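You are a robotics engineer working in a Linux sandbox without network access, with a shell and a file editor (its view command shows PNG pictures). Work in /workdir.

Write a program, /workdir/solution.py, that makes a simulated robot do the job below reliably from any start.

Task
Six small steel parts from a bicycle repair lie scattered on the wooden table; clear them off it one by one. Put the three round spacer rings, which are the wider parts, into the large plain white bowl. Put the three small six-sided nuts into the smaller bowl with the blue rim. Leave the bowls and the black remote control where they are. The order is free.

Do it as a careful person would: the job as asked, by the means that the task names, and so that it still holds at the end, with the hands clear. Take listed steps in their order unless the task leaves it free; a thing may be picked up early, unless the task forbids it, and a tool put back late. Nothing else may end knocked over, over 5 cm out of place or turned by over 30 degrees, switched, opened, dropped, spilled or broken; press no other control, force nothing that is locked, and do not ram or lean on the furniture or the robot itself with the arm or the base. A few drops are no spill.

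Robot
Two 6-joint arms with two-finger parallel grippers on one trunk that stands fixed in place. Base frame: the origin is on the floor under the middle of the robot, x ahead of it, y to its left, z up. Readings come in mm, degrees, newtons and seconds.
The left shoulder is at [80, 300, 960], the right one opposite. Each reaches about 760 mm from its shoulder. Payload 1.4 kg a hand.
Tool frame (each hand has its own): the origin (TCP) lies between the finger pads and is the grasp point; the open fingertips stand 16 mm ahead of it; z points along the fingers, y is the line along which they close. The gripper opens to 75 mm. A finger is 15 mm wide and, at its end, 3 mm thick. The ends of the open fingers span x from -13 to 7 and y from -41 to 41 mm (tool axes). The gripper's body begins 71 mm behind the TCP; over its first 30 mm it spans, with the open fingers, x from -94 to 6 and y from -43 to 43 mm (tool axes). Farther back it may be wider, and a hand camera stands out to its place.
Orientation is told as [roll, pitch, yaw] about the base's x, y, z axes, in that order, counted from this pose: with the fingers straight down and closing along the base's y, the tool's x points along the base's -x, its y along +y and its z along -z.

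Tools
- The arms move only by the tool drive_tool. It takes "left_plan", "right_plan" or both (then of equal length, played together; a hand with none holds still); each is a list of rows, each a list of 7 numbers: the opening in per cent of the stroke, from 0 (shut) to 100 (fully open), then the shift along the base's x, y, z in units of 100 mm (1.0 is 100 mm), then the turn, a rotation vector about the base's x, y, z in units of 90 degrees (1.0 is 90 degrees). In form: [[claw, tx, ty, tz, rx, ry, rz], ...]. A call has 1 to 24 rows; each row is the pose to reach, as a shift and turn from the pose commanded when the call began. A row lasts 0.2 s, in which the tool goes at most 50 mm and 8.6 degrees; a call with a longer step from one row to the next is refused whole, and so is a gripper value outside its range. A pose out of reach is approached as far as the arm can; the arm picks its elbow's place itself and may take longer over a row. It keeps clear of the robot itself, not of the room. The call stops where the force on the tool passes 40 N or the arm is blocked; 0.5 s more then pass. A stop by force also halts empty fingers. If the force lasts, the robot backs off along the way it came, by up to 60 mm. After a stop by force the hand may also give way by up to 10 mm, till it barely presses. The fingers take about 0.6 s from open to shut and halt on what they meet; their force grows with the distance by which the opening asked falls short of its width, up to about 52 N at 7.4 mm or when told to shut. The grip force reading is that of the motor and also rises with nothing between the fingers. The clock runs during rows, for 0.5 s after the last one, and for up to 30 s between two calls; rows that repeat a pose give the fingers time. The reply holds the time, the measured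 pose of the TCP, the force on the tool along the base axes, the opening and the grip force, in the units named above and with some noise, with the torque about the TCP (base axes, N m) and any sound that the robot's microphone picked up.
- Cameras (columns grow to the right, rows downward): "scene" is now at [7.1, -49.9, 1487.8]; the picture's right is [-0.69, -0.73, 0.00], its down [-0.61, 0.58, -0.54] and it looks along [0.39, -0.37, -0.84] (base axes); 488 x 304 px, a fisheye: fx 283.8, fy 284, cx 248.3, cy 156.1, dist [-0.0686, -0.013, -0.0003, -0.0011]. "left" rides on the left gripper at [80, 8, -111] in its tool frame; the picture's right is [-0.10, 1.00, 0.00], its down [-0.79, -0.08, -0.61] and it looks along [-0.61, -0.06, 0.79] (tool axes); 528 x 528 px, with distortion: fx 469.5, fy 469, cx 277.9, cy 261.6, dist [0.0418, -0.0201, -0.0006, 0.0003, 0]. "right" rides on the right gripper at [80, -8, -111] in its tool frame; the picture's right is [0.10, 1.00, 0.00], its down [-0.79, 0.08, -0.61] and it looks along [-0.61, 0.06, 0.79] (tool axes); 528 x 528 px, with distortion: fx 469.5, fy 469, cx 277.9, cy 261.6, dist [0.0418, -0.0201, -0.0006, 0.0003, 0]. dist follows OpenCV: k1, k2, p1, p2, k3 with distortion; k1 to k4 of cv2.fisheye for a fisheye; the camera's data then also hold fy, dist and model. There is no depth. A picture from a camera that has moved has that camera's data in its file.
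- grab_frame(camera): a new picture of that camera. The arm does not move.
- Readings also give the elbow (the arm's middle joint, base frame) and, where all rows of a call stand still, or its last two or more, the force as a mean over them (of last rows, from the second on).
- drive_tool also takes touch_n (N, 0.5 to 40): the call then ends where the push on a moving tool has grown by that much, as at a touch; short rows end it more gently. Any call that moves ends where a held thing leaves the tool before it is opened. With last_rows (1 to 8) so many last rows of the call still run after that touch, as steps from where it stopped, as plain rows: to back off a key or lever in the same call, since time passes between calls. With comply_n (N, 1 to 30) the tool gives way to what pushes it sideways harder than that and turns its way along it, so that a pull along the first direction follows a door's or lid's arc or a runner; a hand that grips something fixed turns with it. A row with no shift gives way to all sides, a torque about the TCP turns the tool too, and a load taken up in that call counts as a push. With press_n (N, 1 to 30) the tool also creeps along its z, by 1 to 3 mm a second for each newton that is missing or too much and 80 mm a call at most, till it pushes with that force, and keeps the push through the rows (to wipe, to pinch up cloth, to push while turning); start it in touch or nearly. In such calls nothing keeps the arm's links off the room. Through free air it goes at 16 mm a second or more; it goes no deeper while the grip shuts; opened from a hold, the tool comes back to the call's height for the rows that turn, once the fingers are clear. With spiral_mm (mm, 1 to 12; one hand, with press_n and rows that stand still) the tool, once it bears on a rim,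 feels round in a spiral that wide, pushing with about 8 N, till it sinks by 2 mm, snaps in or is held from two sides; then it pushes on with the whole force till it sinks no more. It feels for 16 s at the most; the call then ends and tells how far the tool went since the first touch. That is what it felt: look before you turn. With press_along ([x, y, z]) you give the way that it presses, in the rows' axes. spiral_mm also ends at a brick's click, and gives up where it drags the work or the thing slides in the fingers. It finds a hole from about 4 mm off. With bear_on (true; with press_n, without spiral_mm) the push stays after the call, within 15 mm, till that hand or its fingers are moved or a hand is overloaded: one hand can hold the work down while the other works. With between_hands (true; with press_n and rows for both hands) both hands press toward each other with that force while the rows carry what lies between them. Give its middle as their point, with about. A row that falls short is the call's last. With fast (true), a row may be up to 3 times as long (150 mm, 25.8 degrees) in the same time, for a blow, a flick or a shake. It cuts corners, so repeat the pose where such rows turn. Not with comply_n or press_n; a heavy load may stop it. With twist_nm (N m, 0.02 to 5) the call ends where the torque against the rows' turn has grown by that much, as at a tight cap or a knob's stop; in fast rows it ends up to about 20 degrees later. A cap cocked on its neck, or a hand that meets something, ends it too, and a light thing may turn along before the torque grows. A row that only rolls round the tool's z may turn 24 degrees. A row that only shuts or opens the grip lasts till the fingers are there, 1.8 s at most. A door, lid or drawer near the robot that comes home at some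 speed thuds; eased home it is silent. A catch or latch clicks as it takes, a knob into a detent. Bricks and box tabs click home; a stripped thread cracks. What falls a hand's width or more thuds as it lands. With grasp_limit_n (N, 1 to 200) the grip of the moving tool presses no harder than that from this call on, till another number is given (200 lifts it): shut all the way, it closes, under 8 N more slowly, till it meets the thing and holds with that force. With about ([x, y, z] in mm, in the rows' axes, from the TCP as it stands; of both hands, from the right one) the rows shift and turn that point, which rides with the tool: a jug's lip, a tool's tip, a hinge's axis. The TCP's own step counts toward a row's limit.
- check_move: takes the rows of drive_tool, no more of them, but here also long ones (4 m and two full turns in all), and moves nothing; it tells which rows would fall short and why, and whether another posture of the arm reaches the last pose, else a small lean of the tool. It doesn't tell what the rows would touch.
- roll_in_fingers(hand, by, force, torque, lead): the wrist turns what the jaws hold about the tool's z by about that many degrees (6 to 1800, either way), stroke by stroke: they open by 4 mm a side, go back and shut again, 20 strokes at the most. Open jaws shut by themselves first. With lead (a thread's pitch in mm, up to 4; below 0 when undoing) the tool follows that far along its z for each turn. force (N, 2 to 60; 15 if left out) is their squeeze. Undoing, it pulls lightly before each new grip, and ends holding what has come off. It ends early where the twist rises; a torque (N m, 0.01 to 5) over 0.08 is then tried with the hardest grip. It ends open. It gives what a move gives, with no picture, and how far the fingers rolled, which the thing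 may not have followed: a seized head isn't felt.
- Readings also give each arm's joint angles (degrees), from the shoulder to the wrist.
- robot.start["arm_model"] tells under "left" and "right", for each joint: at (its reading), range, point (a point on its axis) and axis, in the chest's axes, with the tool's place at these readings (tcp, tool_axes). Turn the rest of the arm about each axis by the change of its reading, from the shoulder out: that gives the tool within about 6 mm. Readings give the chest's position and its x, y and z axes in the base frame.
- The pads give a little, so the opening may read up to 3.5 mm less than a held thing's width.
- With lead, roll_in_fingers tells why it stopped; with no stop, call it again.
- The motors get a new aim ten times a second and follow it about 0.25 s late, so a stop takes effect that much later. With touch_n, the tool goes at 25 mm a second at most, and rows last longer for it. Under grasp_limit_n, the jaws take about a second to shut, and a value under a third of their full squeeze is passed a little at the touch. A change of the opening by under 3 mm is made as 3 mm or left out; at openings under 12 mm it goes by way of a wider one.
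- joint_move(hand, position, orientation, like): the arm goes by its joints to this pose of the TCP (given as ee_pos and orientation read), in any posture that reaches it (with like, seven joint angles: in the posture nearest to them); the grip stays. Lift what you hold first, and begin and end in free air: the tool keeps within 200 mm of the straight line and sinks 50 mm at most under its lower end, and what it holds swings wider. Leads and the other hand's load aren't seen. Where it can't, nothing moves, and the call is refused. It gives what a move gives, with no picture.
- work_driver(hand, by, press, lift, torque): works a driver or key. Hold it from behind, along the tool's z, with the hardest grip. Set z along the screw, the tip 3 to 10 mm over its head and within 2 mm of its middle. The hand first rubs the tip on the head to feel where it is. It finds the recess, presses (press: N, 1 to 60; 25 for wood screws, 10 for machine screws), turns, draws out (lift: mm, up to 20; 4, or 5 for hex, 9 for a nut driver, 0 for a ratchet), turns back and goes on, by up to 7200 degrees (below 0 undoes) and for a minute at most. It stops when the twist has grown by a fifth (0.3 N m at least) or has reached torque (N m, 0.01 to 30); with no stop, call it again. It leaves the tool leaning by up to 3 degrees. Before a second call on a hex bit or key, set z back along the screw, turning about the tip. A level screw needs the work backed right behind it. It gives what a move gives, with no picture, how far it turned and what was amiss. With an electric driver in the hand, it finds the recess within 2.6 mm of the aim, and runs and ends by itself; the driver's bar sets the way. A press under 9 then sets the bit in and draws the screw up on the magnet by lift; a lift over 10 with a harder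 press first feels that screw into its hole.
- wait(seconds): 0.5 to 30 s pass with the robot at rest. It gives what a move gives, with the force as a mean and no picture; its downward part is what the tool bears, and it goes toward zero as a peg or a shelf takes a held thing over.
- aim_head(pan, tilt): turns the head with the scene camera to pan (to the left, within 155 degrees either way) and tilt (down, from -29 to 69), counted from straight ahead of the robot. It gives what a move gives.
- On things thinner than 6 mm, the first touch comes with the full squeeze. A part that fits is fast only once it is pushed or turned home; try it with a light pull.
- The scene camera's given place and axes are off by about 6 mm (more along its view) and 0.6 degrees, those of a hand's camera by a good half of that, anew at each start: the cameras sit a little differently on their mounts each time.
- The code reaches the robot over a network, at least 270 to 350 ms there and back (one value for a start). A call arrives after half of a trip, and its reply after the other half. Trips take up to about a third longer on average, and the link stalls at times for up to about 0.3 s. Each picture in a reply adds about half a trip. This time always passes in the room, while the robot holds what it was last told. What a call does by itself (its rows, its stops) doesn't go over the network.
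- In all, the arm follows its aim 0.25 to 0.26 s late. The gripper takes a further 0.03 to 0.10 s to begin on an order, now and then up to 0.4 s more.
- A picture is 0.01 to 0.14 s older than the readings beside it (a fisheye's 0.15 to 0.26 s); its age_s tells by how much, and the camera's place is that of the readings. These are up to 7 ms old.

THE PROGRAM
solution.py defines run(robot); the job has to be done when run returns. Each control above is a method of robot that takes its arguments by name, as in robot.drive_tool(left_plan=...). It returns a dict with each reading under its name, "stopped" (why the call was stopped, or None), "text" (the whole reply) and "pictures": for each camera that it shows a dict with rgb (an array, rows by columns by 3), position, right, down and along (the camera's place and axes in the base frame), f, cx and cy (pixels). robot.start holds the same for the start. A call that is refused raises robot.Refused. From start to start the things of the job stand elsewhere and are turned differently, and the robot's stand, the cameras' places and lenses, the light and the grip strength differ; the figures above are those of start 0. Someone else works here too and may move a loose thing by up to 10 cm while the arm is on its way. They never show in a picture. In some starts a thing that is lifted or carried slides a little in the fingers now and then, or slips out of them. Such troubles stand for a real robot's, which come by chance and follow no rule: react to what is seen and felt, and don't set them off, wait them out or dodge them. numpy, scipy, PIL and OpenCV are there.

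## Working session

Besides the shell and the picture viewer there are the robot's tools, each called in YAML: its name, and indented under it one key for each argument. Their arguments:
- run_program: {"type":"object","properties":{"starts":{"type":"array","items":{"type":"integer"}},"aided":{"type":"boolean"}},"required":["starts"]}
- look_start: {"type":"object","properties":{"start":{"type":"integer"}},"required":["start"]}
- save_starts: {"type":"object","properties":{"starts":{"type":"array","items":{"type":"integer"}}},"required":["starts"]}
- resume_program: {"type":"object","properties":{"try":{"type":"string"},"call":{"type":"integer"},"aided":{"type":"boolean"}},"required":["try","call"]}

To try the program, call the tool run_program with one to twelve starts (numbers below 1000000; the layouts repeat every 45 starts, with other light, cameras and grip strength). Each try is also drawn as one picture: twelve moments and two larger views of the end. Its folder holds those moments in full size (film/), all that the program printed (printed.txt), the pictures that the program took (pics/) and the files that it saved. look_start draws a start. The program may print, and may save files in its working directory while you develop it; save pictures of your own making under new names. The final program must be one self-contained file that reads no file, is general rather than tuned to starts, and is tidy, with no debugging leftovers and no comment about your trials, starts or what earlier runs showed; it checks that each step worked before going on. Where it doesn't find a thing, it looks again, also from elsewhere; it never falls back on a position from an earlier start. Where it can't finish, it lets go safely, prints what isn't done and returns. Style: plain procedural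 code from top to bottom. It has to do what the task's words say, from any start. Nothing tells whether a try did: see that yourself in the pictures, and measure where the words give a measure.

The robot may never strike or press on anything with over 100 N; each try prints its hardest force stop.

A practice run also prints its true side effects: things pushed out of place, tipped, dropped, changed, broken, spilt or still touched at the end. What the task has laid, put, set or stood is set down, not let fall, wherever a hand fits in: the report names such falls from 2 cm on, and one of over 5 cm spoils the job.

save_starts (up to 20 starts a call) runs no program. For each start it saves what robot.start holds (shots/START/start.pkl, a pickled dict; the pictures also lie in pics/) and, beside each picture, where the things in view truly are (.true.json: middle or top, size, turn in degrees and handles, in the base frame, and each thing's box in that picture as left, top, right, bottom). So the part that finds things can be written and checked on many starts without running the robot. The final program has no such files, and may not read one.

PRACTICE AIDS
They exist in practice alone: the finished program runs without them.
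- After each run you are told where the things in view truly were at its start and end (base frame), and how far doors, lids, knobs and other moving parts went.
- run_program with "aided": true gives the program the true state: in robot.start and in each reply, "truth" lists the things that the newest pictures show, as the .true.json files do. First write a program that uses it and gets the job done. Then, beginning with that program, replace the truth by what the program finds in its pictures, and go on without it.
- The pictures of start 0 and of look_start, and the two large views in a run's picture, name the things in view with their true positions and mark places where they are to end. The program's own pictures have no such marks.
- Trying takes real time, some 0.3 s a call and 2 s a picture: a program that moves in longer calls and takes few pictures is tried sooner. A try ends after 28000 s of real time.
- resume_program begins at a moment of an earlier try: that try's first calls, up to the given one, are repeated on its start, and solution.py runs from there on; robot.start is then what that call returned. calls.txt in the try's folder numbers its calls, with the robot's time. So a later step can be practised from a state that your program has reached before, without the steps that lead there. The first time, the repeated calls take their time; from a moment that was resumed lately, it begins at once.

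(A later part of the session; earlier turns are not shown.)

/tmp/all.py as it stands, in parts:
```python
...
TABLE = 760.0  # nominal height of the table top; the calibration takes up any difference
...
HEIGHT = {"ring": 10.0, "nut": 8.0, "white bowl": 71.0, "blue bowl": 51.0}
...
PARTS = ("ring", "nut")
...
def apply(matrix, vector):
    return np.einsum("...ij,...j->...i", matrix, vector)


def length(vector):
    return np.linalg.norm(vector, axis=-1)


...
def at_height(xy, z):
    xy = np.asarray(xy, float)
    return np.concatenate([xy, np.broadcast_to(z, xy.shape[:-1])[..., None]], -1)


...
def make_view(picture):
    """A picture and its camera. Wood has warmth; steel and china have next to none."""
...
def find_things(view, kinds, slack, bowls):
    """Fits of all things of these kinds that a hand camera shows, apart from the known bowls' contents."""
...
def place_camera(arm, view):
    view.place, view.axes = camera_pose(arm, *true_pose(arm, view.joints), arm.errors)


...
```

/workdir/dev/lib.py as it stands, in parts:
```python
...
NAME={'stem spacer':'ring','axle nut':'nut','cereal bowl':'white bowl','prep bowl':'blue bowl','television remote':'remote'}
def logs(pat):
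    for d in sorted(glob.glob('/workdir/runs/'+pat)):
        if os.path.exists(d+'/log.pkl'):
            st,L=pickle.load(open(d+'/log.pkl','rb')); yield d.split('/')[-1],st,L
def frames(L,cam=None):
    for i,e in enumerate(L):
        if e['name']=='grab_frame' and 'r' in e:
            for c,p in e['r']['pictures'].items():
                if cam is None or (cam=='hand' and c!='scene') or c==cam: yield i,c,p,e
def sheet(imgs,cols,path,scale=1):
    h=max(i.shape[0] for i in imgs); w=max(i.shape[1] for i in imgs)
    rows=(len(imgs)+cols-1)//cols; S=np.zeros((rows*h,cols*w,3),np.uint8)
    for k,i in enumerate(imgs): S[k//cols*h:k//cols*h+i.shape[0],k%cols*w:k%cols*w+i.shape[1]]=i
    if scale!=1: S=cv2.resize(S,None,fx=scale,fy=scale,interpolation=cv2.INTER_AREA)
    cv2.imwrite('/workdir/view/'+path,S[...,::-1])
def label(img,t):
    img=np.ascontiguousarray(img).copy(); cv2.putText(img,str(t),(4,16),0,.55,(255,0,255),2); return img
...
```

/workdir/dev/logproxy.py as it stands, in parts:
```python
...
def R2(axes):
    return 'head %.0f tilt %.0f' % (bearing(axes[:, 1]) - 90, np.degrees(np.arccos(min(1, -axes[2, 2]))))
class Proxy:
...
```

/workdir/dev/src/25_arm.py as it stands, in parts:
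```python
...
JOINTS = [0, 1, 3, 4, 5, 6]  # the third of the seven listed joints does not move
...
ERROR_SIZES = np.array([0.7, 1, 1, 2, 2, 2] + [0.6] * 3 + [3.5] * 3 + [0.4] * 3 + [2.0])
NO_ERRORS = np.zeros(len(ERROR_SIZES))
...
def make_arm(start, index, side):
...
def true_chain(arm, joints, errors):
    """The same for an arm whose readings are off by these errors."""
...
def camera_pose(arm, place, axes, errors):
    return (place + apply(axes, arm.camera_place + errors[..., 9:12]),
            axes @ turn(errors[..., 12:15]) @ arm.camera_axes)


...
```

```bash
cd /workdir; cat runs/010_start36/notes.txt; echo; head -150 runs/010_start25/notes.txt
```

```text
   6 look right seen ['n0', 'n1'] NEW n0 [ 272.6 -217.7] NEW n1 [ 454.4 -293.8]
   8 look right seen ['n0', 'r2'] NEW r2 [346.4 -29.4]
  10 look right seen ['n0', 'n3'] NEW n3 [ 334.  -323.2]
  13 look left seen ['r4'] NEW r4 [291.2 281.7]
  15 look left seen ['r4', 'r5'] NEW r5 [357.1 153.6]
  17 look left seen ['r4', 'r5']
  20 look right seen ['n1', 'b6'] NEW b6 [ 457.  -183.1]
  23 look left seen ['w7'] NEW w7 [559.7  62.3]
  26 look right seen ['b6']
  26 options nut 0 [ 261.6 -211.9] [37.9  0.  46.9  1. ]
  28 look right seen ['n0', 'n3', 'b6']
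  30 look right seen ['n0', 'r2']
  32 look right seen ['n0']
  37 look right seen []
  37 pick right nut [ 256.5 -200.2] missing [-1.3 -0.2 -0.3] present True 4.9 46.0 head 54 tilt 10
  38 width 20.3
  40 look right seen ['b6']
  43 release 16.0 head 3 tilt 16 missing [1.6 0.1 2.5] width 20.3
  45 options nut 3 [ 305.6 -310.6] [52.5  0.  73.   1. ]
  48 look right seen ['n1', 'n3']
  50 look right seen ['n3']
  52 look right seen ['n3']
  55 look right seen ['n3']
  55 pick right nut [ 302.  -317.3] missing [-0.8 -0.8  0.4] present True 3.8 46.0 head -24 tilt 10
  56 width 20.3
  58 look right seen ['b6']
  60 release 22.7 head 3 tilt 8 missing [1.2 0.3 2. ] width 20.3
  62 options nut 1 [ 419.5 -290.1] [ 48.7   0.  111.    1. ]
  65 look right seen ['n1']
  67 look right seen ['n1']
  69 look right seen ['n1']
  72 look right seen ['n1']
  72 pick right nut [ 419.9 -286.9] missing [ 0.6 -0.4  0.7] present True 1.3 46.0 head 2 tilt 10
  73 width 20.3
  75 look right seen ['b6']
  77 release 22.4 head 18 tilt 12 missing [-0.3  0.2 -1. ] width 20.3
  79 options ring 4 [314.1 284.1] [53.6  0.  41.7  1. ]
  83 look left seen ['r4', 'r5']
  85 look left seen ['r4', 'r5']
  87 look left seen ['r4']
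  90 look left seen ['r4']
  90 pick left ring [321.3 291.1] missing [-0.5 -0.3  0.6] present True 1.0 58.0 head -4 tilt 10
  91 width 28.3
  93 look left seen []
  95 look left seen [] GONE w7
  97 look left seen []
  99 look left seen ['w8'] NEW w8 [539.4  81. ]
 101 look left seen ['w8']
 103 release 18.9 head -10 tilt 20 missing [0.3 0.5 2.3] width 28.3
 105 options ring 2 [328.6 -23.4] [70.9  0.  57.2  1. ]
 108 look left seen ['r9'] NEW r9 [397.6 -74.5] GONE r2 GONE b6
 108 options ring 5 [370.3 162.9] [69.1  0.  57.3  1. ]
 110 look left seen ['r5', 'w8', 'r10'] NEW r10 [368.9 -38.7]
 112 look left seen ['r5']
 114 look left seen ['r5']
 117 look left seen ['r5']
 117 pick left ring [369.7 161.7] missing [-0.1 -0.4  0.6] present True 1.0 58.0 head -24 tilt 10
 118 width 32.3
 120 look left seen ['w8']
 122 release 26.6 head -25 tilt 12 missing [-0.3  0.  -0.8] width 32.3
 124 options ring 10 [367.2 -40. ] [71.5  0.  59.2  1. ]
 127 look left seen ['r9'] GONE r10
 127 options ring 9 [396.1 -73.8] [65.2  0.  59.2  1. ]
 129 look left seen ['b11', 'r12'] NEW b11 [ 481.3 -189.2] NEW r12 [367.  -38.5] GONE r9
 129 options ring 12 [367.  -38.5] [65.1  0.  59.1  1. ]
 131 look left seen ['b11', 'r12']
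 133 look left seen ['b11', 'r12']
 135 look left seen ['r12']
 140 look left seen ['r12']
 140 pick left ring [365.4 -39.9] missing [-0.3  0.3 -0.8] present True 1.0 58.0 head -48 tilt 10
 141 width 28.3
 143 look left seen []
 145 look left seen ['w13'] NEW w13 [543.1  77. ] GONE w8
 147 look left seen []
 151 release 26.6 head -10 tilt 12 missing [ 2.6 -1.7  2.5] width 28.5
 156 cpu 64.9

   6 look right seen ['n0', 'n1'] NEW n0 [ 647.8 -239.3] NEW n1 [ 786.3 -312.4]
   8 look right seen ['n0', 'n2'] NEW n2 [ 656.  -368.4]
  10 look right seen ['n0', 'n1', 'n2']
  13 look left seen ['r3', 'r4', 'r5'] NEW r3 [695.2 185.8] NEW r4 [593.3 -29.4] NEW r5 [640.1 110. ]
  15 look left seen ['r3', 'r4', 'r5']
  17 look left seen ['r3', 'r4', 'r5']
  19 look left seen ['r3', 'w6'] NEW w6 [768.2  49.6]
  22 look right seen ['n1', 'b7'] NEW b7 [ 819.4 -207.8]
  22 options nut 2 [ 635.8 -374.4] [131.5   0. ]
  24 look right seen ['n0', 'n1', 'n2']
  26 look right seen ['n1', 'n2']
  28 look right seen ['n2']
  31 look right seen ['n2']
  31 pick right nut [ 633.8 -368.9] missing [-0.7  0.1  0.2] present True 9.2 46.0 head -27 tilt 25
  32 width 20.5
  34 look right seen ['n1']
  36 look right seen []
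  38 look right seen ['n1']
  40 look right seen []
  42 look right seen ['n1', 'b7']
  44 look right seen []
  48 release 51.5 head 8 tilt 68 missing [ 0.1 -0.3  4.2] width 20.5
  50 options nut 0 [ 635.1 -239.7] [126.9   0. ]
  53 look right seen ['n0', 'b7']
  55 look right seen ['n0']
  57 look right seen ['n0']
  62 look right seen ['n0']
  62 pick right nut [ 632.  -241.5] missing [-1.1  0.7 -0.8] present True 9.8 46.0 head 31 tilt 25
  63 width 20.5
  65 look right seen ['n1']
  67 look right seen []
  69 look right seen ['n1']
  71 look right seen []
  73 look right seen ['n1']
  75 look right seen []
  78 release 4.2 head 18 tilt 24 missing [-0.6  1.  -1.4] width 20.5
  80 options nut 1 [ 762.  -319.8] []
  80 options ring 4 [588.2 -35. ] [1006.5    0.  1011.5    1. ]
  83 look right seen ['r3', 'r5', 'w6']
  85 look right seen ['r4', 'w6', 'n8'] NEW n8 [ 594.2 -130.6]
  87 look right seen ['r4', 'r5']
  89 look right seen ['r4']
  94 look right seen ['r4']
  94 pick right ring [589.9 -22.3] missing [-1.  -1.  -1.3] present True 9.0 58.0 head 28 tilt 30
  95 width 28.1
  98 release 5.6 head 29 tilt 32 missing [-0.8 -0.4 -1.5] width 28.1
 101 options nut 8 [ 594.  -131.6] [ 112.5    0.  1019.6    1. ]
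 104 look right seen ['n8', 'r9'] NEW r9 [591.8  -2.9]
 106 look right seen ['n8']
 108 look right seen ['n8']
 111 look right seen ['n8']
 111 pick right nut [ 594.4 -132.3] missing [-0.7 -0.5 -0.6] present True 4.4 46.0 head 17 tilt 20
 112 width 20.5
 114 look right seen ['n1']
 116 look right seen []
 118 look right seen ['n1']
 120 look right seen []
 122 look right seen ['n1']
 124 look right seen []
 127 release 4.0 head 21 tilt 20 missing [ 0.9  0.6 -0.7] width 20.5
 130 options ring 9 [591.9  -3.4] [1009.    0. 1009.    1.]
 133 look right seen ['r5', 'w6', 'r9', 'n10'] NEW n10 [592.1 -96. ]
 135 look right seen ['r5', 'r9']
 137 look right seen ['r9']
 142 look right seen ['r9']
 142 pick right ring [591.1  -4.4] missing [-1.3 -0.1 -1.5] present True 9.0 58.0 head 29 tilt 30
 143 width 28.1
 146 release 5.6 head 29 tilt 32 missing [-1.7 -0.7 -2.2] width 28.1
 149 options nut 10 [591.6 -96.9] [ 106.9    0.  1016.6    1. ]
 152 look right seen ['r5', 'w6', 'n10']
 154 look right seen ['n10', 'r11'] NEW r11 [597.6   0.8]
 156 look right seen ['n10', 'r11']
 161 look right seen ['n10']
 161 pick right nut [593.1 -94.9] missing [-1.2  0.9 -0.1] present True 4.7 46.0 head 21 tilt 20
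 162 width 20.5
 164 look right seen ['n1']
 166 look right seen []
 168 look right seen ['n1', 'b7']
 170 look right seen []
 174 release 48.8 head 6 tilt 68 missing [-0.8 -2.2 -1.3] width 20.5
 176 options ring 11 [597.4   0.7] [1009.6    0.  1009.4    1. ]
 180 look left seen ['r5', 'r11']
 182 look left seen ['r11']
 184 look left seen ['r12'] NEW r12 [645.4 -26.6] GONE r11
 185 options ring 5 [630.  119.5] [1009.    1.]
 188 look left seen ['r3', 'r5', 'w6', 'r13'] NEW r13 [596.2  -3.5]
 190 look left seen ['r14', 'r15'] NEW r14 [693.7 191. ] NEW r15 [641. 112.] GONE r3 GONE r5
 191 options ring 13 [596.2  -3.4] [1009.     0.  1010.1    1. ]
 195 look right seen ['w6', 'r13', 'r15'] GONE r12
 197 look right seen ['r13', 'r15']
 199 look right seen ['r13']
 204 look right seen ['r13']
 204 pick right ring [598.8  -5.5] missing [-1.   0.2 -1.4] present True 9.0 58.0 head 29 tilt 30
 205 width 28.1
 207 release 5.6 head 29 tilt 32 missing [-0.9  0.2 -1.6] width 28.1
 215 look left seen ['n16'] NEW n16 [593.1 124.6] GONE r15
 215 options nut 16 [593.1 124.6] [ 123.6    0.  1006.8    1. ]
 218 look right seen ['r14', 'r17'] NEW r17 [635.8 109.3] GONE n16
 218 options ring 17 [635.8 109.3] [1009.    1.]
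 221 look left seen ['w6', 'r14', 'r17', 'r18'] NEW r18 [596.6  -0.3]
 223 look left seen ['r17']
 225 look left seen ['r17']
 228 look left seen ['r17']
 228 pick left ring [637.1 112.4] missing [-0.2  0.9  0.4] present True 9.0 58.0 head -18 tilt 30
 229 width 28.1
 232 release 5.6 head -22 tilt 28 missing [-0.1 -0.6 -0.3] width 28.1
 235 options ring 18 [596.4   0.5] [1009.    0. 1009.    1.]
 239 look right seen ['w6', 'r14', 'r18', 'r19'] NEW r19 [596.8  88.2]
 241 look right seen ['r18', 'r19']
 243 look right seen ['r18']
 248 look right seen ['r18']
 248 pick right ring [596.3  -3.7] missing [-1.9 -1.  -1.3] present True 9.0 58.0 head 29 tilt 30
 249 width 28.1
 251 release 5.6 head 29 tilt 32 missing [-1.9 -2.  -1. ] width 28.1
 254 options ring 19 [596.5  88.8] [1016.5    0.  1006.5    1. ]
 258 look left seen ['w6', 'r14', 'r19', 'r20'] NEW r20 [594.4   2.3]
 260 look left seen ['r19', 'r20']
 262 look left seen ['r19', 'r20']
 265 look left seen ['r19', 'r20']
 265 pick left ring [596.7  89.7] missing [0.5 1.3 0.2] present True 6.5 58.0 head -21 tilt 25
 266 width 28.1
 268 release 9.2 head -36 tilt 40 missing [ 0.6 -1.3 -1.9] width 28.1
 271 options ring 20 [595.    2.1] [1009.    0. 1009.    1.]
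 275 look right seen ['w6', 'r14', 'r20', 'r21'] NEW r21 [589.6 -84.1]
 277 look right seen ['r20']
 279 look right seen ['r20']
 284 look right seen ['r20']
 284 pick right ring [595.2  -0.7] missing [-1.1 -1.  -1.5] present True 9.0 58.0 head 29 tilt 30
 285 width 28.1
 287 release 5.6 head 30 tilt 32 missing [-0.8 -0.1 -1.7] width 28.1
 290 options ring 21 [589.7 -84.6] [1004.7    0.  1014.     1. ]
 293 look right seen ['w6', 'r21']
 295 look right seen ['r21', 'r22'] NEW r22 [596.7   3.4]
 297 look right seen ['r21', 'r22']
 302 look right seen ['r21']
 302 pick right ring [590.6 -82.9] missing [-3.8 -1.9 -0.4] present True 4.8 58.0 head 22 tilt 20
 303 width 28.4
 306 release 5.0 head 22 tilt 20 missing [-0.8 -1.7 -0.3] width 28.4
 309 options ring 22 [596.5   3.2] [1009.8    0.  1009.     1. ]
 313 look left seen ['w6', 'r22', 'r23'] NEW r23 [592.5 -84.6]
 315 look left seen [] GONE r23
 317 look left seen ['r24'] NEW r24 [ 605.5 -101.1] GONE r22
 318 options ring 24 [ 605.5 -101.1] [1006.5    0.  1017.6    1. ]
 322 look right seen ['w6', 'r25'] NEW r25 [589.4 -85.2] GONE r24
 322 options ring 25 [589.4 -85.2] [1004.2    0.  1014.     1. ]
 324 look right seen ['w6', 'r25']
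 326 look right seen ['r25']
 328 look right seen ['r25']
 333 look right seen ['r25']
 333 pick right ring [589.7 -83.5] missing [-1.6 -0.9 -1.3] present True 4.7 58.0 head 22 tilt 20
```

View /workdir/runs/010_start36/film.png

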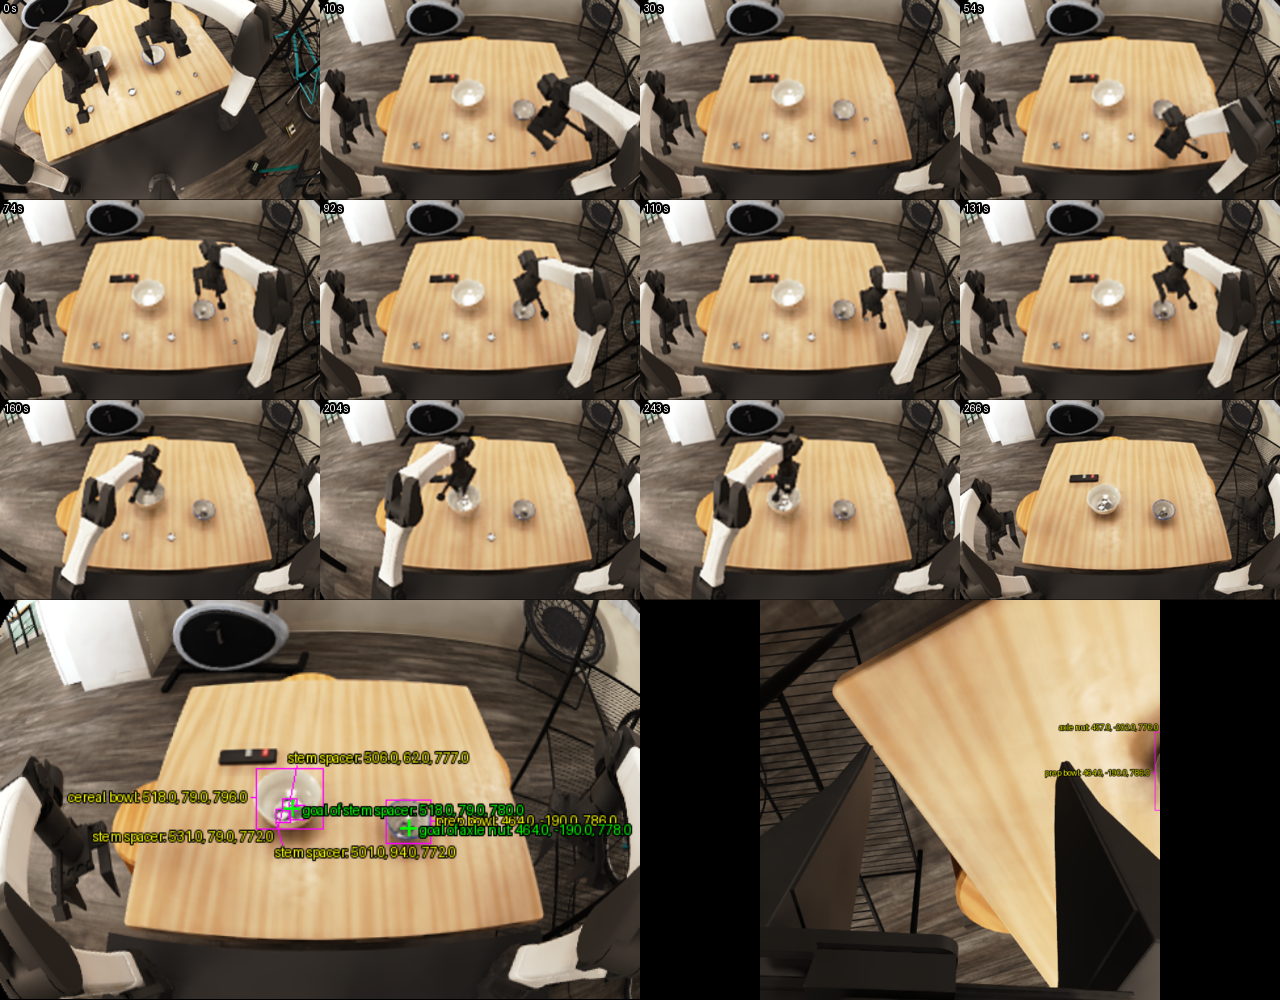

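```bash
cd /workdir; ls -la runs/010_start25 | head -20; du -sh runs/010*; grep -c LOST runs/010_start25/notes.txt; grep -E "LOST|STOP|REFUS" runs/010_start25/notes.txt | head -30; grep -E "width" runs/010_start25/notes.txt | grep -v release | awk '{print $3}' | sort -n | uniq -c; tail -3 runs/010_start25/notes.txt
```

```text
total 753108
drwxr-xr-x  4 agent agent      4096 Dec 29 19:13 .
drwxr-xr-x 28 agent agent      4096 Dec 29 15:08 ..
-rw-r--r--  1 agent agent     98964 Jan  1  1970 calls.txt
drwxr-xr-x  2 agent agent      4096 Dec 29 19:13 film
-rw-r--r--  1 agent agent   1576933 Jan  1  1970 film.png
-rw-r--r--  1 agent agent 769265898 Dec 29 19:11 log.pkl
-rw-r--r--  1 agent agent     86179 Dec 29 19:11 notes.txt
drwxr-xr-x  2 agent agent     69632 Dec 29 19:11 pics
-rw-r--r--  1 agent agent        99 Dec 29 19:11 printed.txt
-rw-r--r--  1 agent agent     49065 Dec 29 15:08 solution.py
1.1G	runs/010_start25
62M	runs/010_start36
0
      5 20.5
    161 28.1
     11 28.4
      2 31.3
      2 31.7
      4 32.0
      1 32.4
4021 width 28.4
4024 release 5.0 head -18 tilt 20 missing [-0.8  0.6 -1.4] width 28.4
4030 cpu 2234.0
```

```bash
cd /workdir/dev; export OMP_NUM_THREADS=1 OPENBLAS_NUM_THREADS=1; cat > t_show.py <<'E'
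from lib import *
pat=sys.argv[1]; ids=[int(a) for a in sys.argv[2:]]
for name,st,L in logs(pat):
    ims=[]
    for i in ids:
        e=L[i-1]
        for c,p in e['r']['pictures'].items():
            img=label(p['rgb'],'%d %s age %s'%(i,c,p.get('age_s')))
            print(i,c,np.array(e['last'].get(c+'_joint angles',0)),'state',e.get('state',{}).get('joints'), [(NAME.get(t['name'],t['name']),t.get('middle')) for t in e['r'].get('truth',[]) if t['name']!='bay table'])
            ims.append(img)
    sheet(ims,min(len(ims),4),'show.png',0.7 if len(ims)>2 else 1)
E
python3 t_show.py 010_start36 108 110 127 129 95 97 143 145
```

```text
108 left [49.7 36.6  0.  69.  76.4 88.5 -0.8] state [49.7 35.9 69.9 77.5 88.4 -0.8] [('ring', None), ('white bowl', None), ('ring', None), ('ring', None), ('nut', None), ('blue bowl', None), ('nut', None), ('nut', None)]
110 left [23.2 18.6  0.  95.9 69.3 88.9 -0.7] state [22.8 18.6 96.2 69.3 88.7 -0.9] [('ring', None), ('white bowl', None), ('ring', None), ('ring', None), ('nut', None), ('blue bowl', None), ('nut', None), ('nut', None), ('remote', None)]
127 left [47.7 47.6  0.  49.6 85.1 88.3 -0.5] state [47.3 46.7 50.1 85.9 88.2 -0.4] [('ring', None), ('white bowl', None), ('ring', None), ('ring', None), ('nut', None), ('blue bowl', None), ('nut', None), ('nut', None), ('remote', None)]
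129 left [47.4 51.2  0.  43.  84.5 88.2 -0.1] state [47.3 51.3 42.7 84.6 88.1 -0.1] [('ring', None), ('white bowl', None), ('ring', None), ('ring', None), ('nut', None), ('blue bowl', None), ('nut', None), ('nut', None), ('remote', None)]
95 left [24.  39.3  0.  59.9 68.6 88.4 -0.9] state [23.9 39.2 59.6 69.3 88.3 -0.9] [('ring', None), ('white bowl', None), ('ring', None), ('ring', None), ('nut', None), ('blue bowl', None), ('nut', None), ('nut', None), ('remote power button', None), ('remote channel button', None), ('remote', None)]
97 left [24.1 77.2  0.  24.1 63.4 88.3 -0.6] state [24.1 79.6 22.9 64.9 88.3 -0.6] [('ring', None), ('white bowl', None), ('ring', None), ('ring', None), ('nut', None), ('blue bowl', None), ('nut', None), ('nut', None), ('remote', None)]
143 left [26.6 65.2  0.  27.6 79.9 91.8 16.9] state [26.5 66.1 27.  80.  91.7 16.9] [('ring', None), ('white bowl', None), ('ring', None), ('ring', None), ('nut', None), ('blue bowl', None), ('nut', None), ('nut', None), ('remote power button', None), ('remote channel button', None), ('remote', None)]
145 left [24.  40.9  0.  57.9 76.9 88.6  0.2] state [23.8 40.8 57.9 77.  88.5  0.2] [('ring', None), ('white bowl', None), ('ring', None), ('ring', None), ('nut', None), ('blue bowl', None), ('nut', None), ('nut', None), ('remote power button', None), ('remote channel button', None), ('remote', None)]
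```

View /workdir/view/show.png

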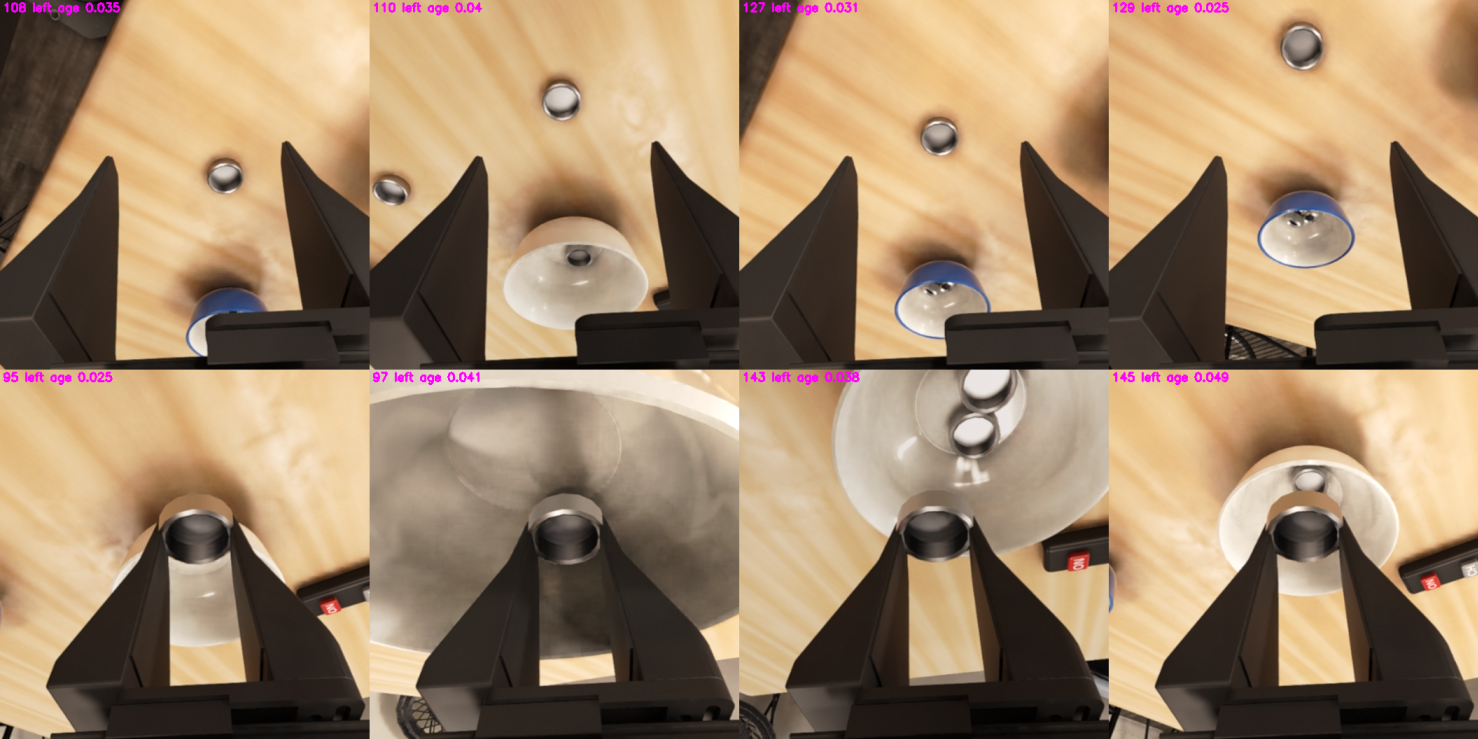

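```bash
cd /workdir/dev; export OMP_NUM_THREADS=1 OPENBLAS_NUM_THREADS=1; cat > t_moves.py <<'E'
from lib import *
for name,st,L in logs(sys.argv[1]):
    print(name)
    prev={}
    for i,c,p,e in frames(L):
        tr=[t for t in e['r'].get('truth',[]) if t['name'] in NAME]
        if i<8 and c!='scene' and not prev: print(tr[0])
        cur={}
        for t in tr:
            m=[v for k,v in t.items() if 'middle' in k][0]
            cur.setdefault(NAME[t['name']],[]).append(np.array(m))
        out=[]
        for k,v in cur.items():
            for m in v:
                if m[2]<767 or k.endswith('bowl'):
                    if not any(length(m-o)<3 for o in prev.get(k,[])): out.append('%s %s'%(k,m))
            prev[k]=v+[o for o in prev.get(k,[]) if len(v)<3 and k in PARTS][:3]
        if out and i<int(sys.argv[2]): print(i+1,c,e['last'].get('clock'),out)
E
python3 t_moves.py 010_start36 1000
```

```text
010_start36Traceback (most recent call last):
  File "/workdir/dev/t_moves.py", line 10, in <module>
    m=[v for k,v in t.items() if 'middle' in k][0]
      ~~~~~~~~~~~~~~~~~~~~~~~~~~~~~~~~~~~~~~~~~^^^
IndexError: list index out of range
```

```bash
cd /workdir/dev; export OMP_NUM_THREADS=1 OPENBLAS_NUM_THREADS=1; python3 -c "
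from lib import *
for name,st,L in logs('010_start36'):
    print(L[107]['r']['truth'])
"; grep -n "def alltruth" -A14 t_find.py
```

```text
[{'name': 'stem spacer', 'centre': [533.0, 78.0, 772.0], 'size': [34.0, 29.0, 10.0], 'yaw': 170.0, 'tilt': 0, 'foot_top_z': [767.0, 777.0]}, {'name': 'cereal bowl', 'centre': [518.0, 79.0, 796.0], 'size': [150.0, 146.0, 71.0], 'yaw': -55.0, 'tilt': 0, 'foot_top_z': [760.0, 831.0]}, {'name': 'stem spacer', 'centre': [355.0, 159.0, 765.0], 'size': [34.0, 29.0, 10.0], 'yaw': 64.0, 'tilt': 0, 'foot_top_z': [760.0, 770.0]}, {'name': 'stem spacer', 'centre': [351.0, -41.0, 765.0], 'size': [34.0, 29.0, 10.0], 'yaw': 76.0, 'tilt': 0, 'foot_top_z': [760.0, 770.0]}, {'name': 'axle nut', 'centre': [457.0, -202.0, 776.0], 'size': [22.0, 19.0, 8.0], 'yaw': 109.0, 'tilt': 30, 'foot_top_z': [765.0, 787.0]}, {'name': 'prep bowl', 'centre': [464.0, -190.0, 786.0], 'size': [104.0, 101.0, 51.0], 'yaw': -22.0, 'tilt': 0, 'foot_top_z': [760.0, 811.0]}, {'name': 'axle nut', 'centre': [469.0, -190.0, 771.0], 'size': [22.0, 19.0, 8.0], 'yaw': -147.0, 'tilt': 0, 'foot_top_z': [767.0, 775.0]}, {'name': 'axle nut', 'centre': [453.0, -178.0, 771.0], 'size': [22.0, 19.0, 8.0], 'yaw': 154.0, 'tilt': 0, 'foot_top_z': [767.0, 775.0]}]
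3:def alltruth(st,L):
4-    T={}
5-    for r in [st]+[e['r'] for e in L if 'r' in e]:
6-        for t in r.get('truth') or []:
7-            if t['name'] in NAME: T[(t['name'],tuple(np.round(t['centre'][:2])))]=t
8-    return list(T.values())
9-def job(a):
10-    n,i,c,p,T=a; v=make_view(p); out=[]; t0=time.time()
11-    for kind in RADIUS:
12-        for f in find_outlines(v,kind,1400 if c=='scene' else 600,8 if kind in BOWL_FOR else 2):
13-            d=[(length(f.place-t['centre'][:2]),NAME[t['name']]) for t in T]
14-            same=min([x for x,k in d if k==kind]+[999]); 
15-            dist=length(at_height(f.place,TABLE+HEIGHT[kind])-v.place)
16-            out.append(dict(n=n,i=i,c=c,kind=kind,same=same,near=min(d),f=f,dist=dist,inc=np.degrees(np.arccos((v.place[2]-TABLE-HEIGHT[kind])/dist))))
17-    return out,time.time()-t0
```

```bash
cd /workdir/dev; export OMP_NUM_THREADS=1 OPENBLAS_NUM_THREADS=1; sed -i "s/m=\[v for k,v in t.items() if 'middle' in k\]\[0\]/m=t['centre']/" t_moves.py; python3 t_moves.py 010_start36 1000;  python3 t_moves.py 010_start25 420
```

```text
010_start36
4 scene 5.0 ['ring [304. 287. 765.]', 'ring [355. 159. 765.]', 'ring [351. -41. 765.]', 'white bowl [548.  59. 796.]', 'nut [ 434. -304.  764.]', 'nut [ 267. -218.  764.]', 'nut [ 315. -328.  764.]', 'blue bowl [ 464. -190.  786.]']
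20 right 27.0 ['nut [ 434. -304.  764.]']
48 right 75.7 ['nut [ 434. -304.  764.]', 'nut [ 315. -328.  764.]']
65 right 104.9 ['nut [ 434. -304.  764.]']
99 left 166.1 ['white bowl [518.  79. 796.]']
010_start25
4 scene 4.4 ['ring [678. 195. 765.]', 'ring [629. 119. 765.]', 'ring [590. -22. 765.]', 'white bowl [765.  69. 796.]', 'nut [ 763. -321.  764.]', 'nut [ 635. -244.  764.]', 'blue bowl [ 815. -202.  786.]']
6 right 7.1 ['nut [ 635. -371.  764.]']
53 right 86.0 ['nut [ 633. -245.  764.]']
85 right 144.8 ['nut [ 597. -130.  764.]']
104 right 173.6 ['ring [592.  -3. 765.]']
114 right 189.2 ['nut [ 763. -321.  764.]']
133 right 229.2 ['nut [595. -92. 764.]']
152 right 258.0 ['ring [597.   1. 765.]']
164 right 277.4 ['nut [ 763. -321.  764.]']
213 scene 358.9 ['ring [592.   5. 765.]']
239 right 403.0 ['ring [589.  97. 765.]']
258 left 433.4 ['ring [591.   9. 765.]']
275 right 462.9 ['ring [589. -74. 765.]']
315 left 524.3 ['nut [ 763. -321.  764.]']
317 left 527.0 ['ring [647.  40. 765.]']
346 left 574.4 ['ring [592.   5. 765.]']
363 scene 601.8 ['ring [590. -28. 765.]', 'ring [588.  12. 765.]']
388 right 644.8 ['ring [588. 104. 765.]']
```

```bash
cd /workdir/dev; export OMP_NUM_THREADS=1 OPENBLAS_NUM_THREADS=1; python3 - <<'E'
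from lib import *
for name,st,L in logs('010_start36'):
    for i in (93,94,95,106,107,108,126,127,128,129):
        e=L[i-1]; r=e['r']
        print(i,e['name'],r.get('clock'),r.get('left_joint angles'),r.get('left_ee_pos'),r.get('left_orientation'), len(e['k'].get('left_plan',[])), e['k'].get('like') and np.array(e['k']['like']))
        if e['name']=='grab_frame':
            p=r['pictures']['left']; print('   ',{k:v for k,v in p.items() if k!='rgb'}); print('  cmd',e['state']['command'],'err',e['state']['errors'])
    print(L[107]['r']['text'])
E
sed -n 100,112p ../runs/010_start36/calls.txt
```

```text
93 grab_frame None None None None 0 None
    {'position': array([457.9, 131. , 934. ]), 'right': array([ 0.5,  0.9, -0. ]), 'down': array([ 0.5, -0.3,  0.8]), 'along': array([ 0.7, -0.4, -0.6]), 'f': 469.5, 'cx': 277.9, 'cy': 261.6, 'fy': 469.0, 'dist': array([ 0., -0., -0.,  0.,  0.]), 'model': 'radial', 'age_s': 0.03}
  cmd [24.2 68.8 22.  70.4 88.2 -0.7] err [-0.  -0.1 -0.3 -3.6  1.6  0.1  0.1 -0.2  0.1  2.2 -0.3  0.7  0.1 -0.1  0.   0.9]
94 drive_tool 155.7 [24.0, 39.3, 0.0, 59.9, 68.6, 88.4, -0.9] [465.8, 114.9, 940.0] [-1.4, -12.1, -24.9] 6 None
95 grab_frame None None None None 0 None
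    {'position': array([ 377.1,  167.7, 1033.6]), 'right': array([ 0.5,  0.9, -0. ]), 'down': array([ 0.6, -0.3,  0.8]), 'along': array([ 0.7, -0.4, -0.6]), 'f': 469.5, 'cx': 277.9, 'cy': 261.6, 'fy': 469.0, 'dist': array([ 0., -0., -0.,  0.,  0.]), 'model': 'radial', 'age_s': 0.025}
  cmd [24.2 39.6 59.4 70.1 88.3 -0.8] err [-0.  -0.1 -0.3 -3.6  1.6  0.2  0.1 -0.2  0.1  2.2 -0.2  0.6  0.1 -0.1  0.   0.9]
106 drive_tool 183.0 [24.3, 61.9, 0.0, 28.1, 75.1, 93.3, 13.7] [532.4, 86.0, 900.9] [-0.4, -15.2, -10.1] 2 None
107 joint_move 184.5 [49.7, 36.6, 0.0, 69.0, 76.4, 88.5, -0.8] [301.0, 9.7, 925.7] [-1.5, 1.9, -50.5] 0 [49.6 36.8  0.  68.5 78.3 88.5 -0.8]
108 grab_frame None None None None 0 None
    {'position': array([ 256.7,   79.6, 1042.1]), 'right': array([ 0.8,  0.6, -0. ]), 'down': array([ 0.5, -0.7,  0.6]), 'along': array([ 0.3, -0.5, -0.8]), 'f': 469.5, 'cx': 277.9, 'cy': 261.6, 'fy': 469.0, 'dist': array([ 0., -0., -0.,  0.,  0.]), 'model': 'radial', 'age_s': 0.035}
  cmd [49.6 36.8 68.5 78.3 88.5 -0.8] err [ 0.2 -0.1  0.1 -3.4  1.5  0.2  0.  -0.4  0.   2.2 -0.2  0.8  0.1 -0.2  0.   1.2]
126 joint_move 217.8 [47.7, 47.6, 0.0, 49.6, 85.1, 88.3, -0.5] [334.2, -7.3, 928.6] [-1.7, 2.3, -48.1] 0 [47.3 48.   0.  49.4 86.  88.5  0.1]
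127 grab_frame None None None None 0 None
    {'position': array([ 290.2,   60.4, 1047.7]), 'right': array([ 0.8,  0.6, -0. ]), 'down': array([ 0.5, -0.6,  0.6]), 'along': array([ 0.3, -0.5, -0.8]), 'f': 469.5, 'cx': 277.9, 'cy': 261.6, 'fy': 469.0, 'dist': array([ 0., -0., -0.,  0.,  0.]), 'model': 'radial', 'age_s': 0.031}
  cmd [47.3 48.  49.4 86.  88.5  0.1] err [ 0.1 -0.4  0.3 -3.6  1.5 -0.5  0.4 -0.3  0.1  2.5 -0.1  0.7  0.1 -0.3  0.1  2. ]
128 joint_move 221.4 [47.4, 51.2, 0.0, 43.0, 84.5, 88.2, -0.1] [351.3, -24.4, 926.5] [-1.8, -1.3, -47.5] 0 [47.4 52.1  0.  42.1 84.4 88.4  0. ]
129 grab_frame None None None None 0 None
    {'position': array([ 303.7,   43.9, 1035. ]), 'right': array([ 0.8,  0.6, -0. ]), 'down': array([ 0.5, -0.6,  0.6]), 'along': array([ 0.4, -0.5, -0.8]), 'f': 469.5, 'cx': 277.9, 'cy': 261.6, 'fy': 469.0, 'dist': array([ 0., -0., -0.,  0.,  0.]), 'model': 'radial', 'age_s': 0.025}
  cmd [47.4 52.1 42.1 84.4 88.4  0. ] err [ 0.1 -0.4  0.3 -3.6  1.5 -0.5  0.4 -0.3  0.1  2.5 -0.2  0.8  0.1 -0.3  0.1  2. ]
taken
100 170.8 s drive_tool
101 171.2 s grab_frame
102 175.3 s drive_tool
103 176.7 s drive_tool
104 178.0 s drive_tool
105 180.2 s drive_tool
106 183.0 s drive_tool
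107 184.5 s joint_move
108 184.8 s grab_frame
109 188.6 s joint_move
110 188.9 s grab_frame
111 191.5 s drive_tool
112 191.9 s grab_frame
```

```bash
cd /workdir/dev; export OMP_NUM_THREADS=1 OPENBLAS_NUM_THREADS=1; python3 t_show.py 010_start25 180 182 184 188 190 215 313 315 | cut -c1-110; cat > t_res.py <<'E'
from lib import *
import multiprocessing as mp
def job(a):
    i,c,p,e=a
    arm=ARMS[c]; arm.errors=e['state']['errors']
    v=make_view(p); v.joints=e['state']['joints']; place_camera(arm,v)
    fits=find_things(v,PARTS,0.16,[])
    out=[]
    for f in fits:
        if f.certain:
            s=(at_height(f.place,TABLE+HEIGHT[f.kind])-v.place)@v.axes/f.size
            out.append((f.kind,f.place,s))
    tr=[(NAME[t['name']],np.array(t['centre'])) for t in e['r'].get('truth',[]) if t['name'] in NAME]
    return dict(i=i,c=c,joints=v.joints,fits=out,truth=tr,errors=arm.errors)
for name,st,L in logs(sys.argv[1]):
    ARMS={s:make_arm(st,k,s) for k,s in enumerate(('right','left'))}
    jobs=[(i,c,p,e) for i,c,p,e in frames(L,'hand') if 'state' in e][:int(sys.argv[2])]
    with mp.get_context('fork').Pool(2) as P: R=P.map(job,jobs,8)
    for r in R:
        j=r['i']-1; r['prev']=dict(name=L[j]['name'],last=L[j]['last'],before=L[j-1]['last'],rows=len(L[j]['k'].get(r['c']+'_plan',[])))
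    pickle.dump((ARMS,R),open(name+'.res','wb'))
E
time python3 t_res.py 010_start25 500; python3 t_res.py 010_start36 500
```

```text
180 left [29.5 44.8  0.  52.7 63.5 91.5 -1.3] state [29.3 44.7 52.8 63.3 91.4 -1.2] [('ring', None), ('white b
182 left [29.5 76.6  0.  18.3 55.6 91.9 -1. ] state [29.5 75.3 19.8 54.2 91.8 -0.9] [('ring', None), ('white b
184 left [29.5 72.8  0.  33.8 43.  91.9 -1.2] state [29.5 72.5 35.6 42.7 91.8 -1.1] [('ring', None), ('white b
188 left [17.2 56.4  0.  31.9 78.4 91.9 -1.3] state [17.3 56.1 32.5 78.2 92.  -1.2] [('ring', None), ('white b
190 left [17.9 64.1  0.  42.2 44.  91.9 -1.3] state [17.9 64.2 43.6 43.8 91.9 -1.2] [('ring', None), ('white b
215 left [29.1 58.9  0.  24.7 83.9 91.6 -1.5] state [29.  58.7 25.3 83.1 91.6 -1.4] [('ring', None), ('white b
313 left [28.7 43.7  0.  54.5 63.5 91.6 -1.5] state [28.8 43.7 54.3 63.5 91.5 -1.5] [('ring', None), ('white b
315 left [29.  76.2  0.  17.4 56.9 91.9 -1.1] state [29.  75.2 18.4 55.8 91.9 -1. ] [('ring', None), ('white b
real	3m33.983s
user	6m36.608s
sys	0m22.100s
```

View /workdir/view/show.png

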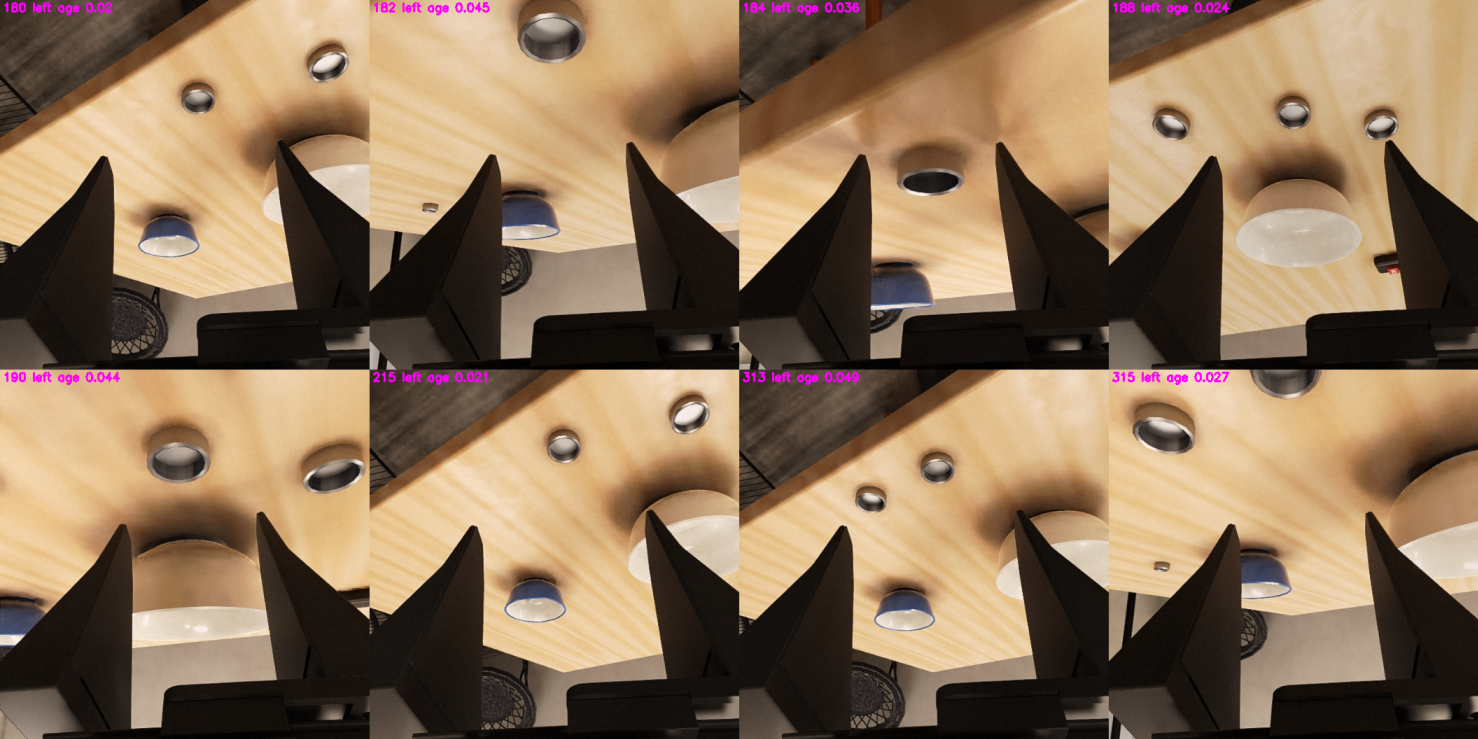

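```bash
cd /workdir/dev; export OMP_NUM_THREADS=1 OPENBLAS_NUM_THREADS=1; cat > t_res2.py <<'E'
from lib import *
ARMS,R=pickle.load(open(sys.argv[1]+'.res','rb'))
for side,arm in ARMS.items():
    D=[]
    for r in R:
        if r['c']!=side: continue
        for kind,place,s in r['fits']:
            T=[(length(place-t[:2]),t) for k,t in r['truth'] if k==kind and t[2]<767]
            if not T: continue
            d,t=min(T,key=lambda a:a[0])
            if d<75: D.append((r,kind,s,at_height(t[:2],TABLE+HEIGHT[kind])))
    J=np.array([d[0]['joints'] for d in D]); S=np.array([d[2] for d in D]); P=np.array([d[3] for d in D])
    def res(e,raw=False):
        c,a=camera_pose(arm,*true_chain(arm,J,e)[:2],e)
        q=apply(a.swapaxes(1,2),P-c)
        ang=np.degrees(np.arctan(q[:,:2]/q[:,2:])-np.arctan(S[:,:2]/S[:,2:]))
        dep=np.log(length(q)/length(S))
        if raw: return ang,dep,length(q)
        return np.r_[ang.ravel()/0.25,dep/0.03,e/ERROR_SIZES]
    e=least_squares(res,NO_ERRORS,loss='cauchy',f_scale=2,x_scale=ERROR_SIZES).x
    print(side,len(D),'err',e)
    ang,dep,dist=res(e,True)
    print('median abs',np.median(np.abs(ang),0).round(2)*10,'/10; pct>1deg',(np.abs(ang).max(1)>1).mean())
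    done=set();n=0
    for d,a,de,di in zip(D,ang,dep,dist):
        r=d[0]
        if np.abs(a).max()>float(sys.argv[2]) and r['i'] not in done and n<int(sys.argv[3]):
            done.add(r['i']); n+=1
            last=np.array(r['prev']['last'][side+'_joint angles'])[JOINTS]; bef=np.array(r['prev']['before'][side+'_joint angles'])[JOINTS]
            print(r['i']+1,r['prev']['name'][:5],r['prev']['rows'],'ang',a,'dep %.2f dist %.0f'%(de,di),'J',r['joints'],'drift',(r['joints']-last)[:5],'moved',(last-bef)[:5],'tilt %.0f'%(180-r['joints'][1:4].sum()))
E
python3 t_res2.py 010_start36 1 30; python3 t_res2.py 010_start25 1.5 30
```

```text
right 21 err [-1.1  0.5 -2.   1.8 -0.8  3.3 -0.6  0.5 -0.   2.6  0.5  4.4 -1.1  0.8  0.1 -1.9]
median abs [2.3 1.8] /10; pct>1deg 0.14285714285714285
6 joint 0 ang [-1.3  0.1] dep 0.00 dist 332 J [ 21.4  -9.9 117.3  72.8  89.8  29.4] drift [0.1 0.  0.  0.  0. ] moved [ 49.4  -0.3  13.8 -13.2  -0.4] tilt -0
30 drive 8 ang [-0.  -1.1] dep -0.01 dist 185 J [ 25.8  -1.3 140.1  30.3  87.5 -31.4] drift [ 0.1  0.1  0.  -0.  -0.1] moved [  3.5   6.1  16.3 -32.2  -3.9] tilt 11
32 drive 3 ang [-0.3 -1.7] dep -0.00 dist 147 J [ 27.7   6.2 144.2  18.2  88.5 -29.9] drift [ 0.1  0.1 -0.2  0.  -0. ] moved [  1.9   7.5   4.3 -12.1   0.9] tilt 11
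left 22 err [ 2.2 -0.4  1.9 -3.1  2.4  1.2 -0.2 -1.  -0.1  4.3  4.4 -2.6  1.  -0.8 -0.1  1.5]
median abs [1.2 1.4] /10; pct>1deg 0.09090909090909091
108 joint 0 ang [-1.2 -6.8] dep 0.03 dist 310 J [49.7 35.9 69.9 77.5 88.4 -0.8] drift [-0.  -0.7  0.9  1.1 -0.1] moved [ 25.4 -25.3  40.9   1.3  -4.8] tilt -3
127 joint 0 ang [-0.8 -7.1] dep 0.04 dist 299 J [47.3 46.7 50.1 85.9 88.2 -0.4] drift [-0.4 -0.9  0.5  0.8 -0.1] moved [ 24.  -14.2  21.7   2.2   0. ] tilt -3
right 375 err [-0.1  0.7 -1.6  1.1  0.9  2.8  1.1  0.7  0.2 -2.7  0.4 -2.  -0.4  0.4  0.1  9.8]
median abs [1.7 1.2] /10; pct>1deg 0.048
28 drive 3 ang [1.8 0.6] dep 0.01 dist 155 J [-5.9 68.5 41.5 45.7 98.2 14.9] drift [-0.1  0.1 -0.1 -0.1 -0. ] moved [ 0.1  0.1  8.  -8.4  0. ] tilt 24
31 drive 2 ang [1.9 0.8] dep 0.01 dist 146 J [-5.8 69.1 43.5 42.8 98.2 15.3] drift [ 0.   0.1 -0.  -0.1  0. ] moved [ 0.1  0.4  0.6 -0.6  0. ] tilt 25
left 402 err [-1.3  0.1  1.4 -2.7 -2.6  1.5  1.8 -0.   0.   8.6 -2.9 10.2 -0.5 -0.7  0.  38.9]
median abs [1.4 0.8] /10; pct>1deg 0.05472636815920398
182 drive 7 ang [-0.2  2.9] dep -0.05 dist 179 J [29.5 75.3 19.8 54.2 91.8 -0.9] drift [ 0.  -1.3  1.5 -1.4 -0.1] moved [  0.   31.8 -34.4  -7.9   0.4] tilt 31
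184 drive 3 ang [-1.4 -5.3] dep -0.15 dist 161 J [29.5 72.5 35.6 42.7 91.8 -1.1] drift [ 0.  -0.3  1.8 -0.3 -0.1] moved [  0.   -3.8  15.5 -12.6   0. ] tilt 29
215 joint 0 ang [0.1 6.1] dep -0.05 dist 343 J [29.  58.7 25.3 83.1 91.6 -1.4] drift [-0.1 -0.2  0.6 -0.8 -0. ] moved [ 57.1  68.7 -79.9  -1.7   1.2] tilt 13
315 drive 7 ang [0.7 4.6] dep -0.04 dist 225 J [29.  75.2 18.4 55.8 91.9 -1. ] drift [-0.  -1.   1.  -1.1  0. ] moved [  0.3  32.5 -37.1  -6.6   0.3] tilt 31
317 drive 3 ang [-0.7 -2. ] dep -0.04 dist 207 J [29.  73.6 31.9 45.4 91.9 -1. ] drift [-0.  -0.   0.8 -0.2  0. ] moved [  0.   -2.6  13.7 -11.3   0. ] tilt 29
461 joint 0 ang [0.1 4.9] dep -0.05 dist 335 J [24.7 57.8 26.2 82.7 91.8 -1.8] drift [ 0.  -0.2 -0.3 -0.5  0.2] moved [ 52.6  67.7 -77.3  -2.9   1.2] tilt 13
505 joint 0 ang [0.2 5.6] dep -0.05 dist 336 J [24.8 57.5 26.3 82.7 91.6 -1.9] drift [-0.  -0.4  0.2 -0.7 -0. ] moved [ 52.7  67.6 -78.1  -2.3   1.2] tilt 13
511 joint 0 ang [0.8 4.8] dep -0.05 dist 329 J [22.  61.2 22.4 84.8 92.  -1.7] drift [ 0.1  0.4  0.5 -0.5 -0. ] moved [  5.5   7.6 -17.5   6.8   0.1] tilt 12
620 joint 0 ang [-0.   3.5] dep -0.03 dist 337 J [25.  56.2 28.8 81.3 91.8 -1.9] drift [ 0.1 -0.4  0.2 -0.9 -0.1] moved [ 53.   66.6 -75.6  -3.6   1.7] tilt 14
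668 joint 0 ang [-12.7   0.2] dep 0.16 dist 340 J [17.4 46.6 54.9 64.9 92.3 -1.2] drift [-0.1 -0.7  0.9  0.8 -0. ] moved [ -7.  -19.2  31.1   6.8   0.3] tilt 14
907 joint 0 ang [-0.4 -6.5] dep 0.01 dist 337 J [24.3 44.1 53.9 62.8 92.1 -1.5] drift [-0.  -1.   1.3  0.2 -0. ] moved [  6.4 -22.2  34.8 -10.5   0.1] tilt 19
1264 joint 0 ang [-12.4  -0.3] dep 0.13 dist 336 J [24.4 43.9 54.8 62.1 92.1 -1.5] drift [ 0.1 -1.   1.6  0.  -0. ] moved [  6.4 -21.3  32.7 -10.2  -0.2] tilt 19
2182 drive 7 ang [0.3 3. ] dep -0.04 dist 175 J [24.9 73.6 23.7 52.5 92.2 -1.3] drift [ 0.  -1.1  1.4 -1.7  0. ] moved [  0.2  30.  -30.8  -9.2   0.2] tilt 30
```

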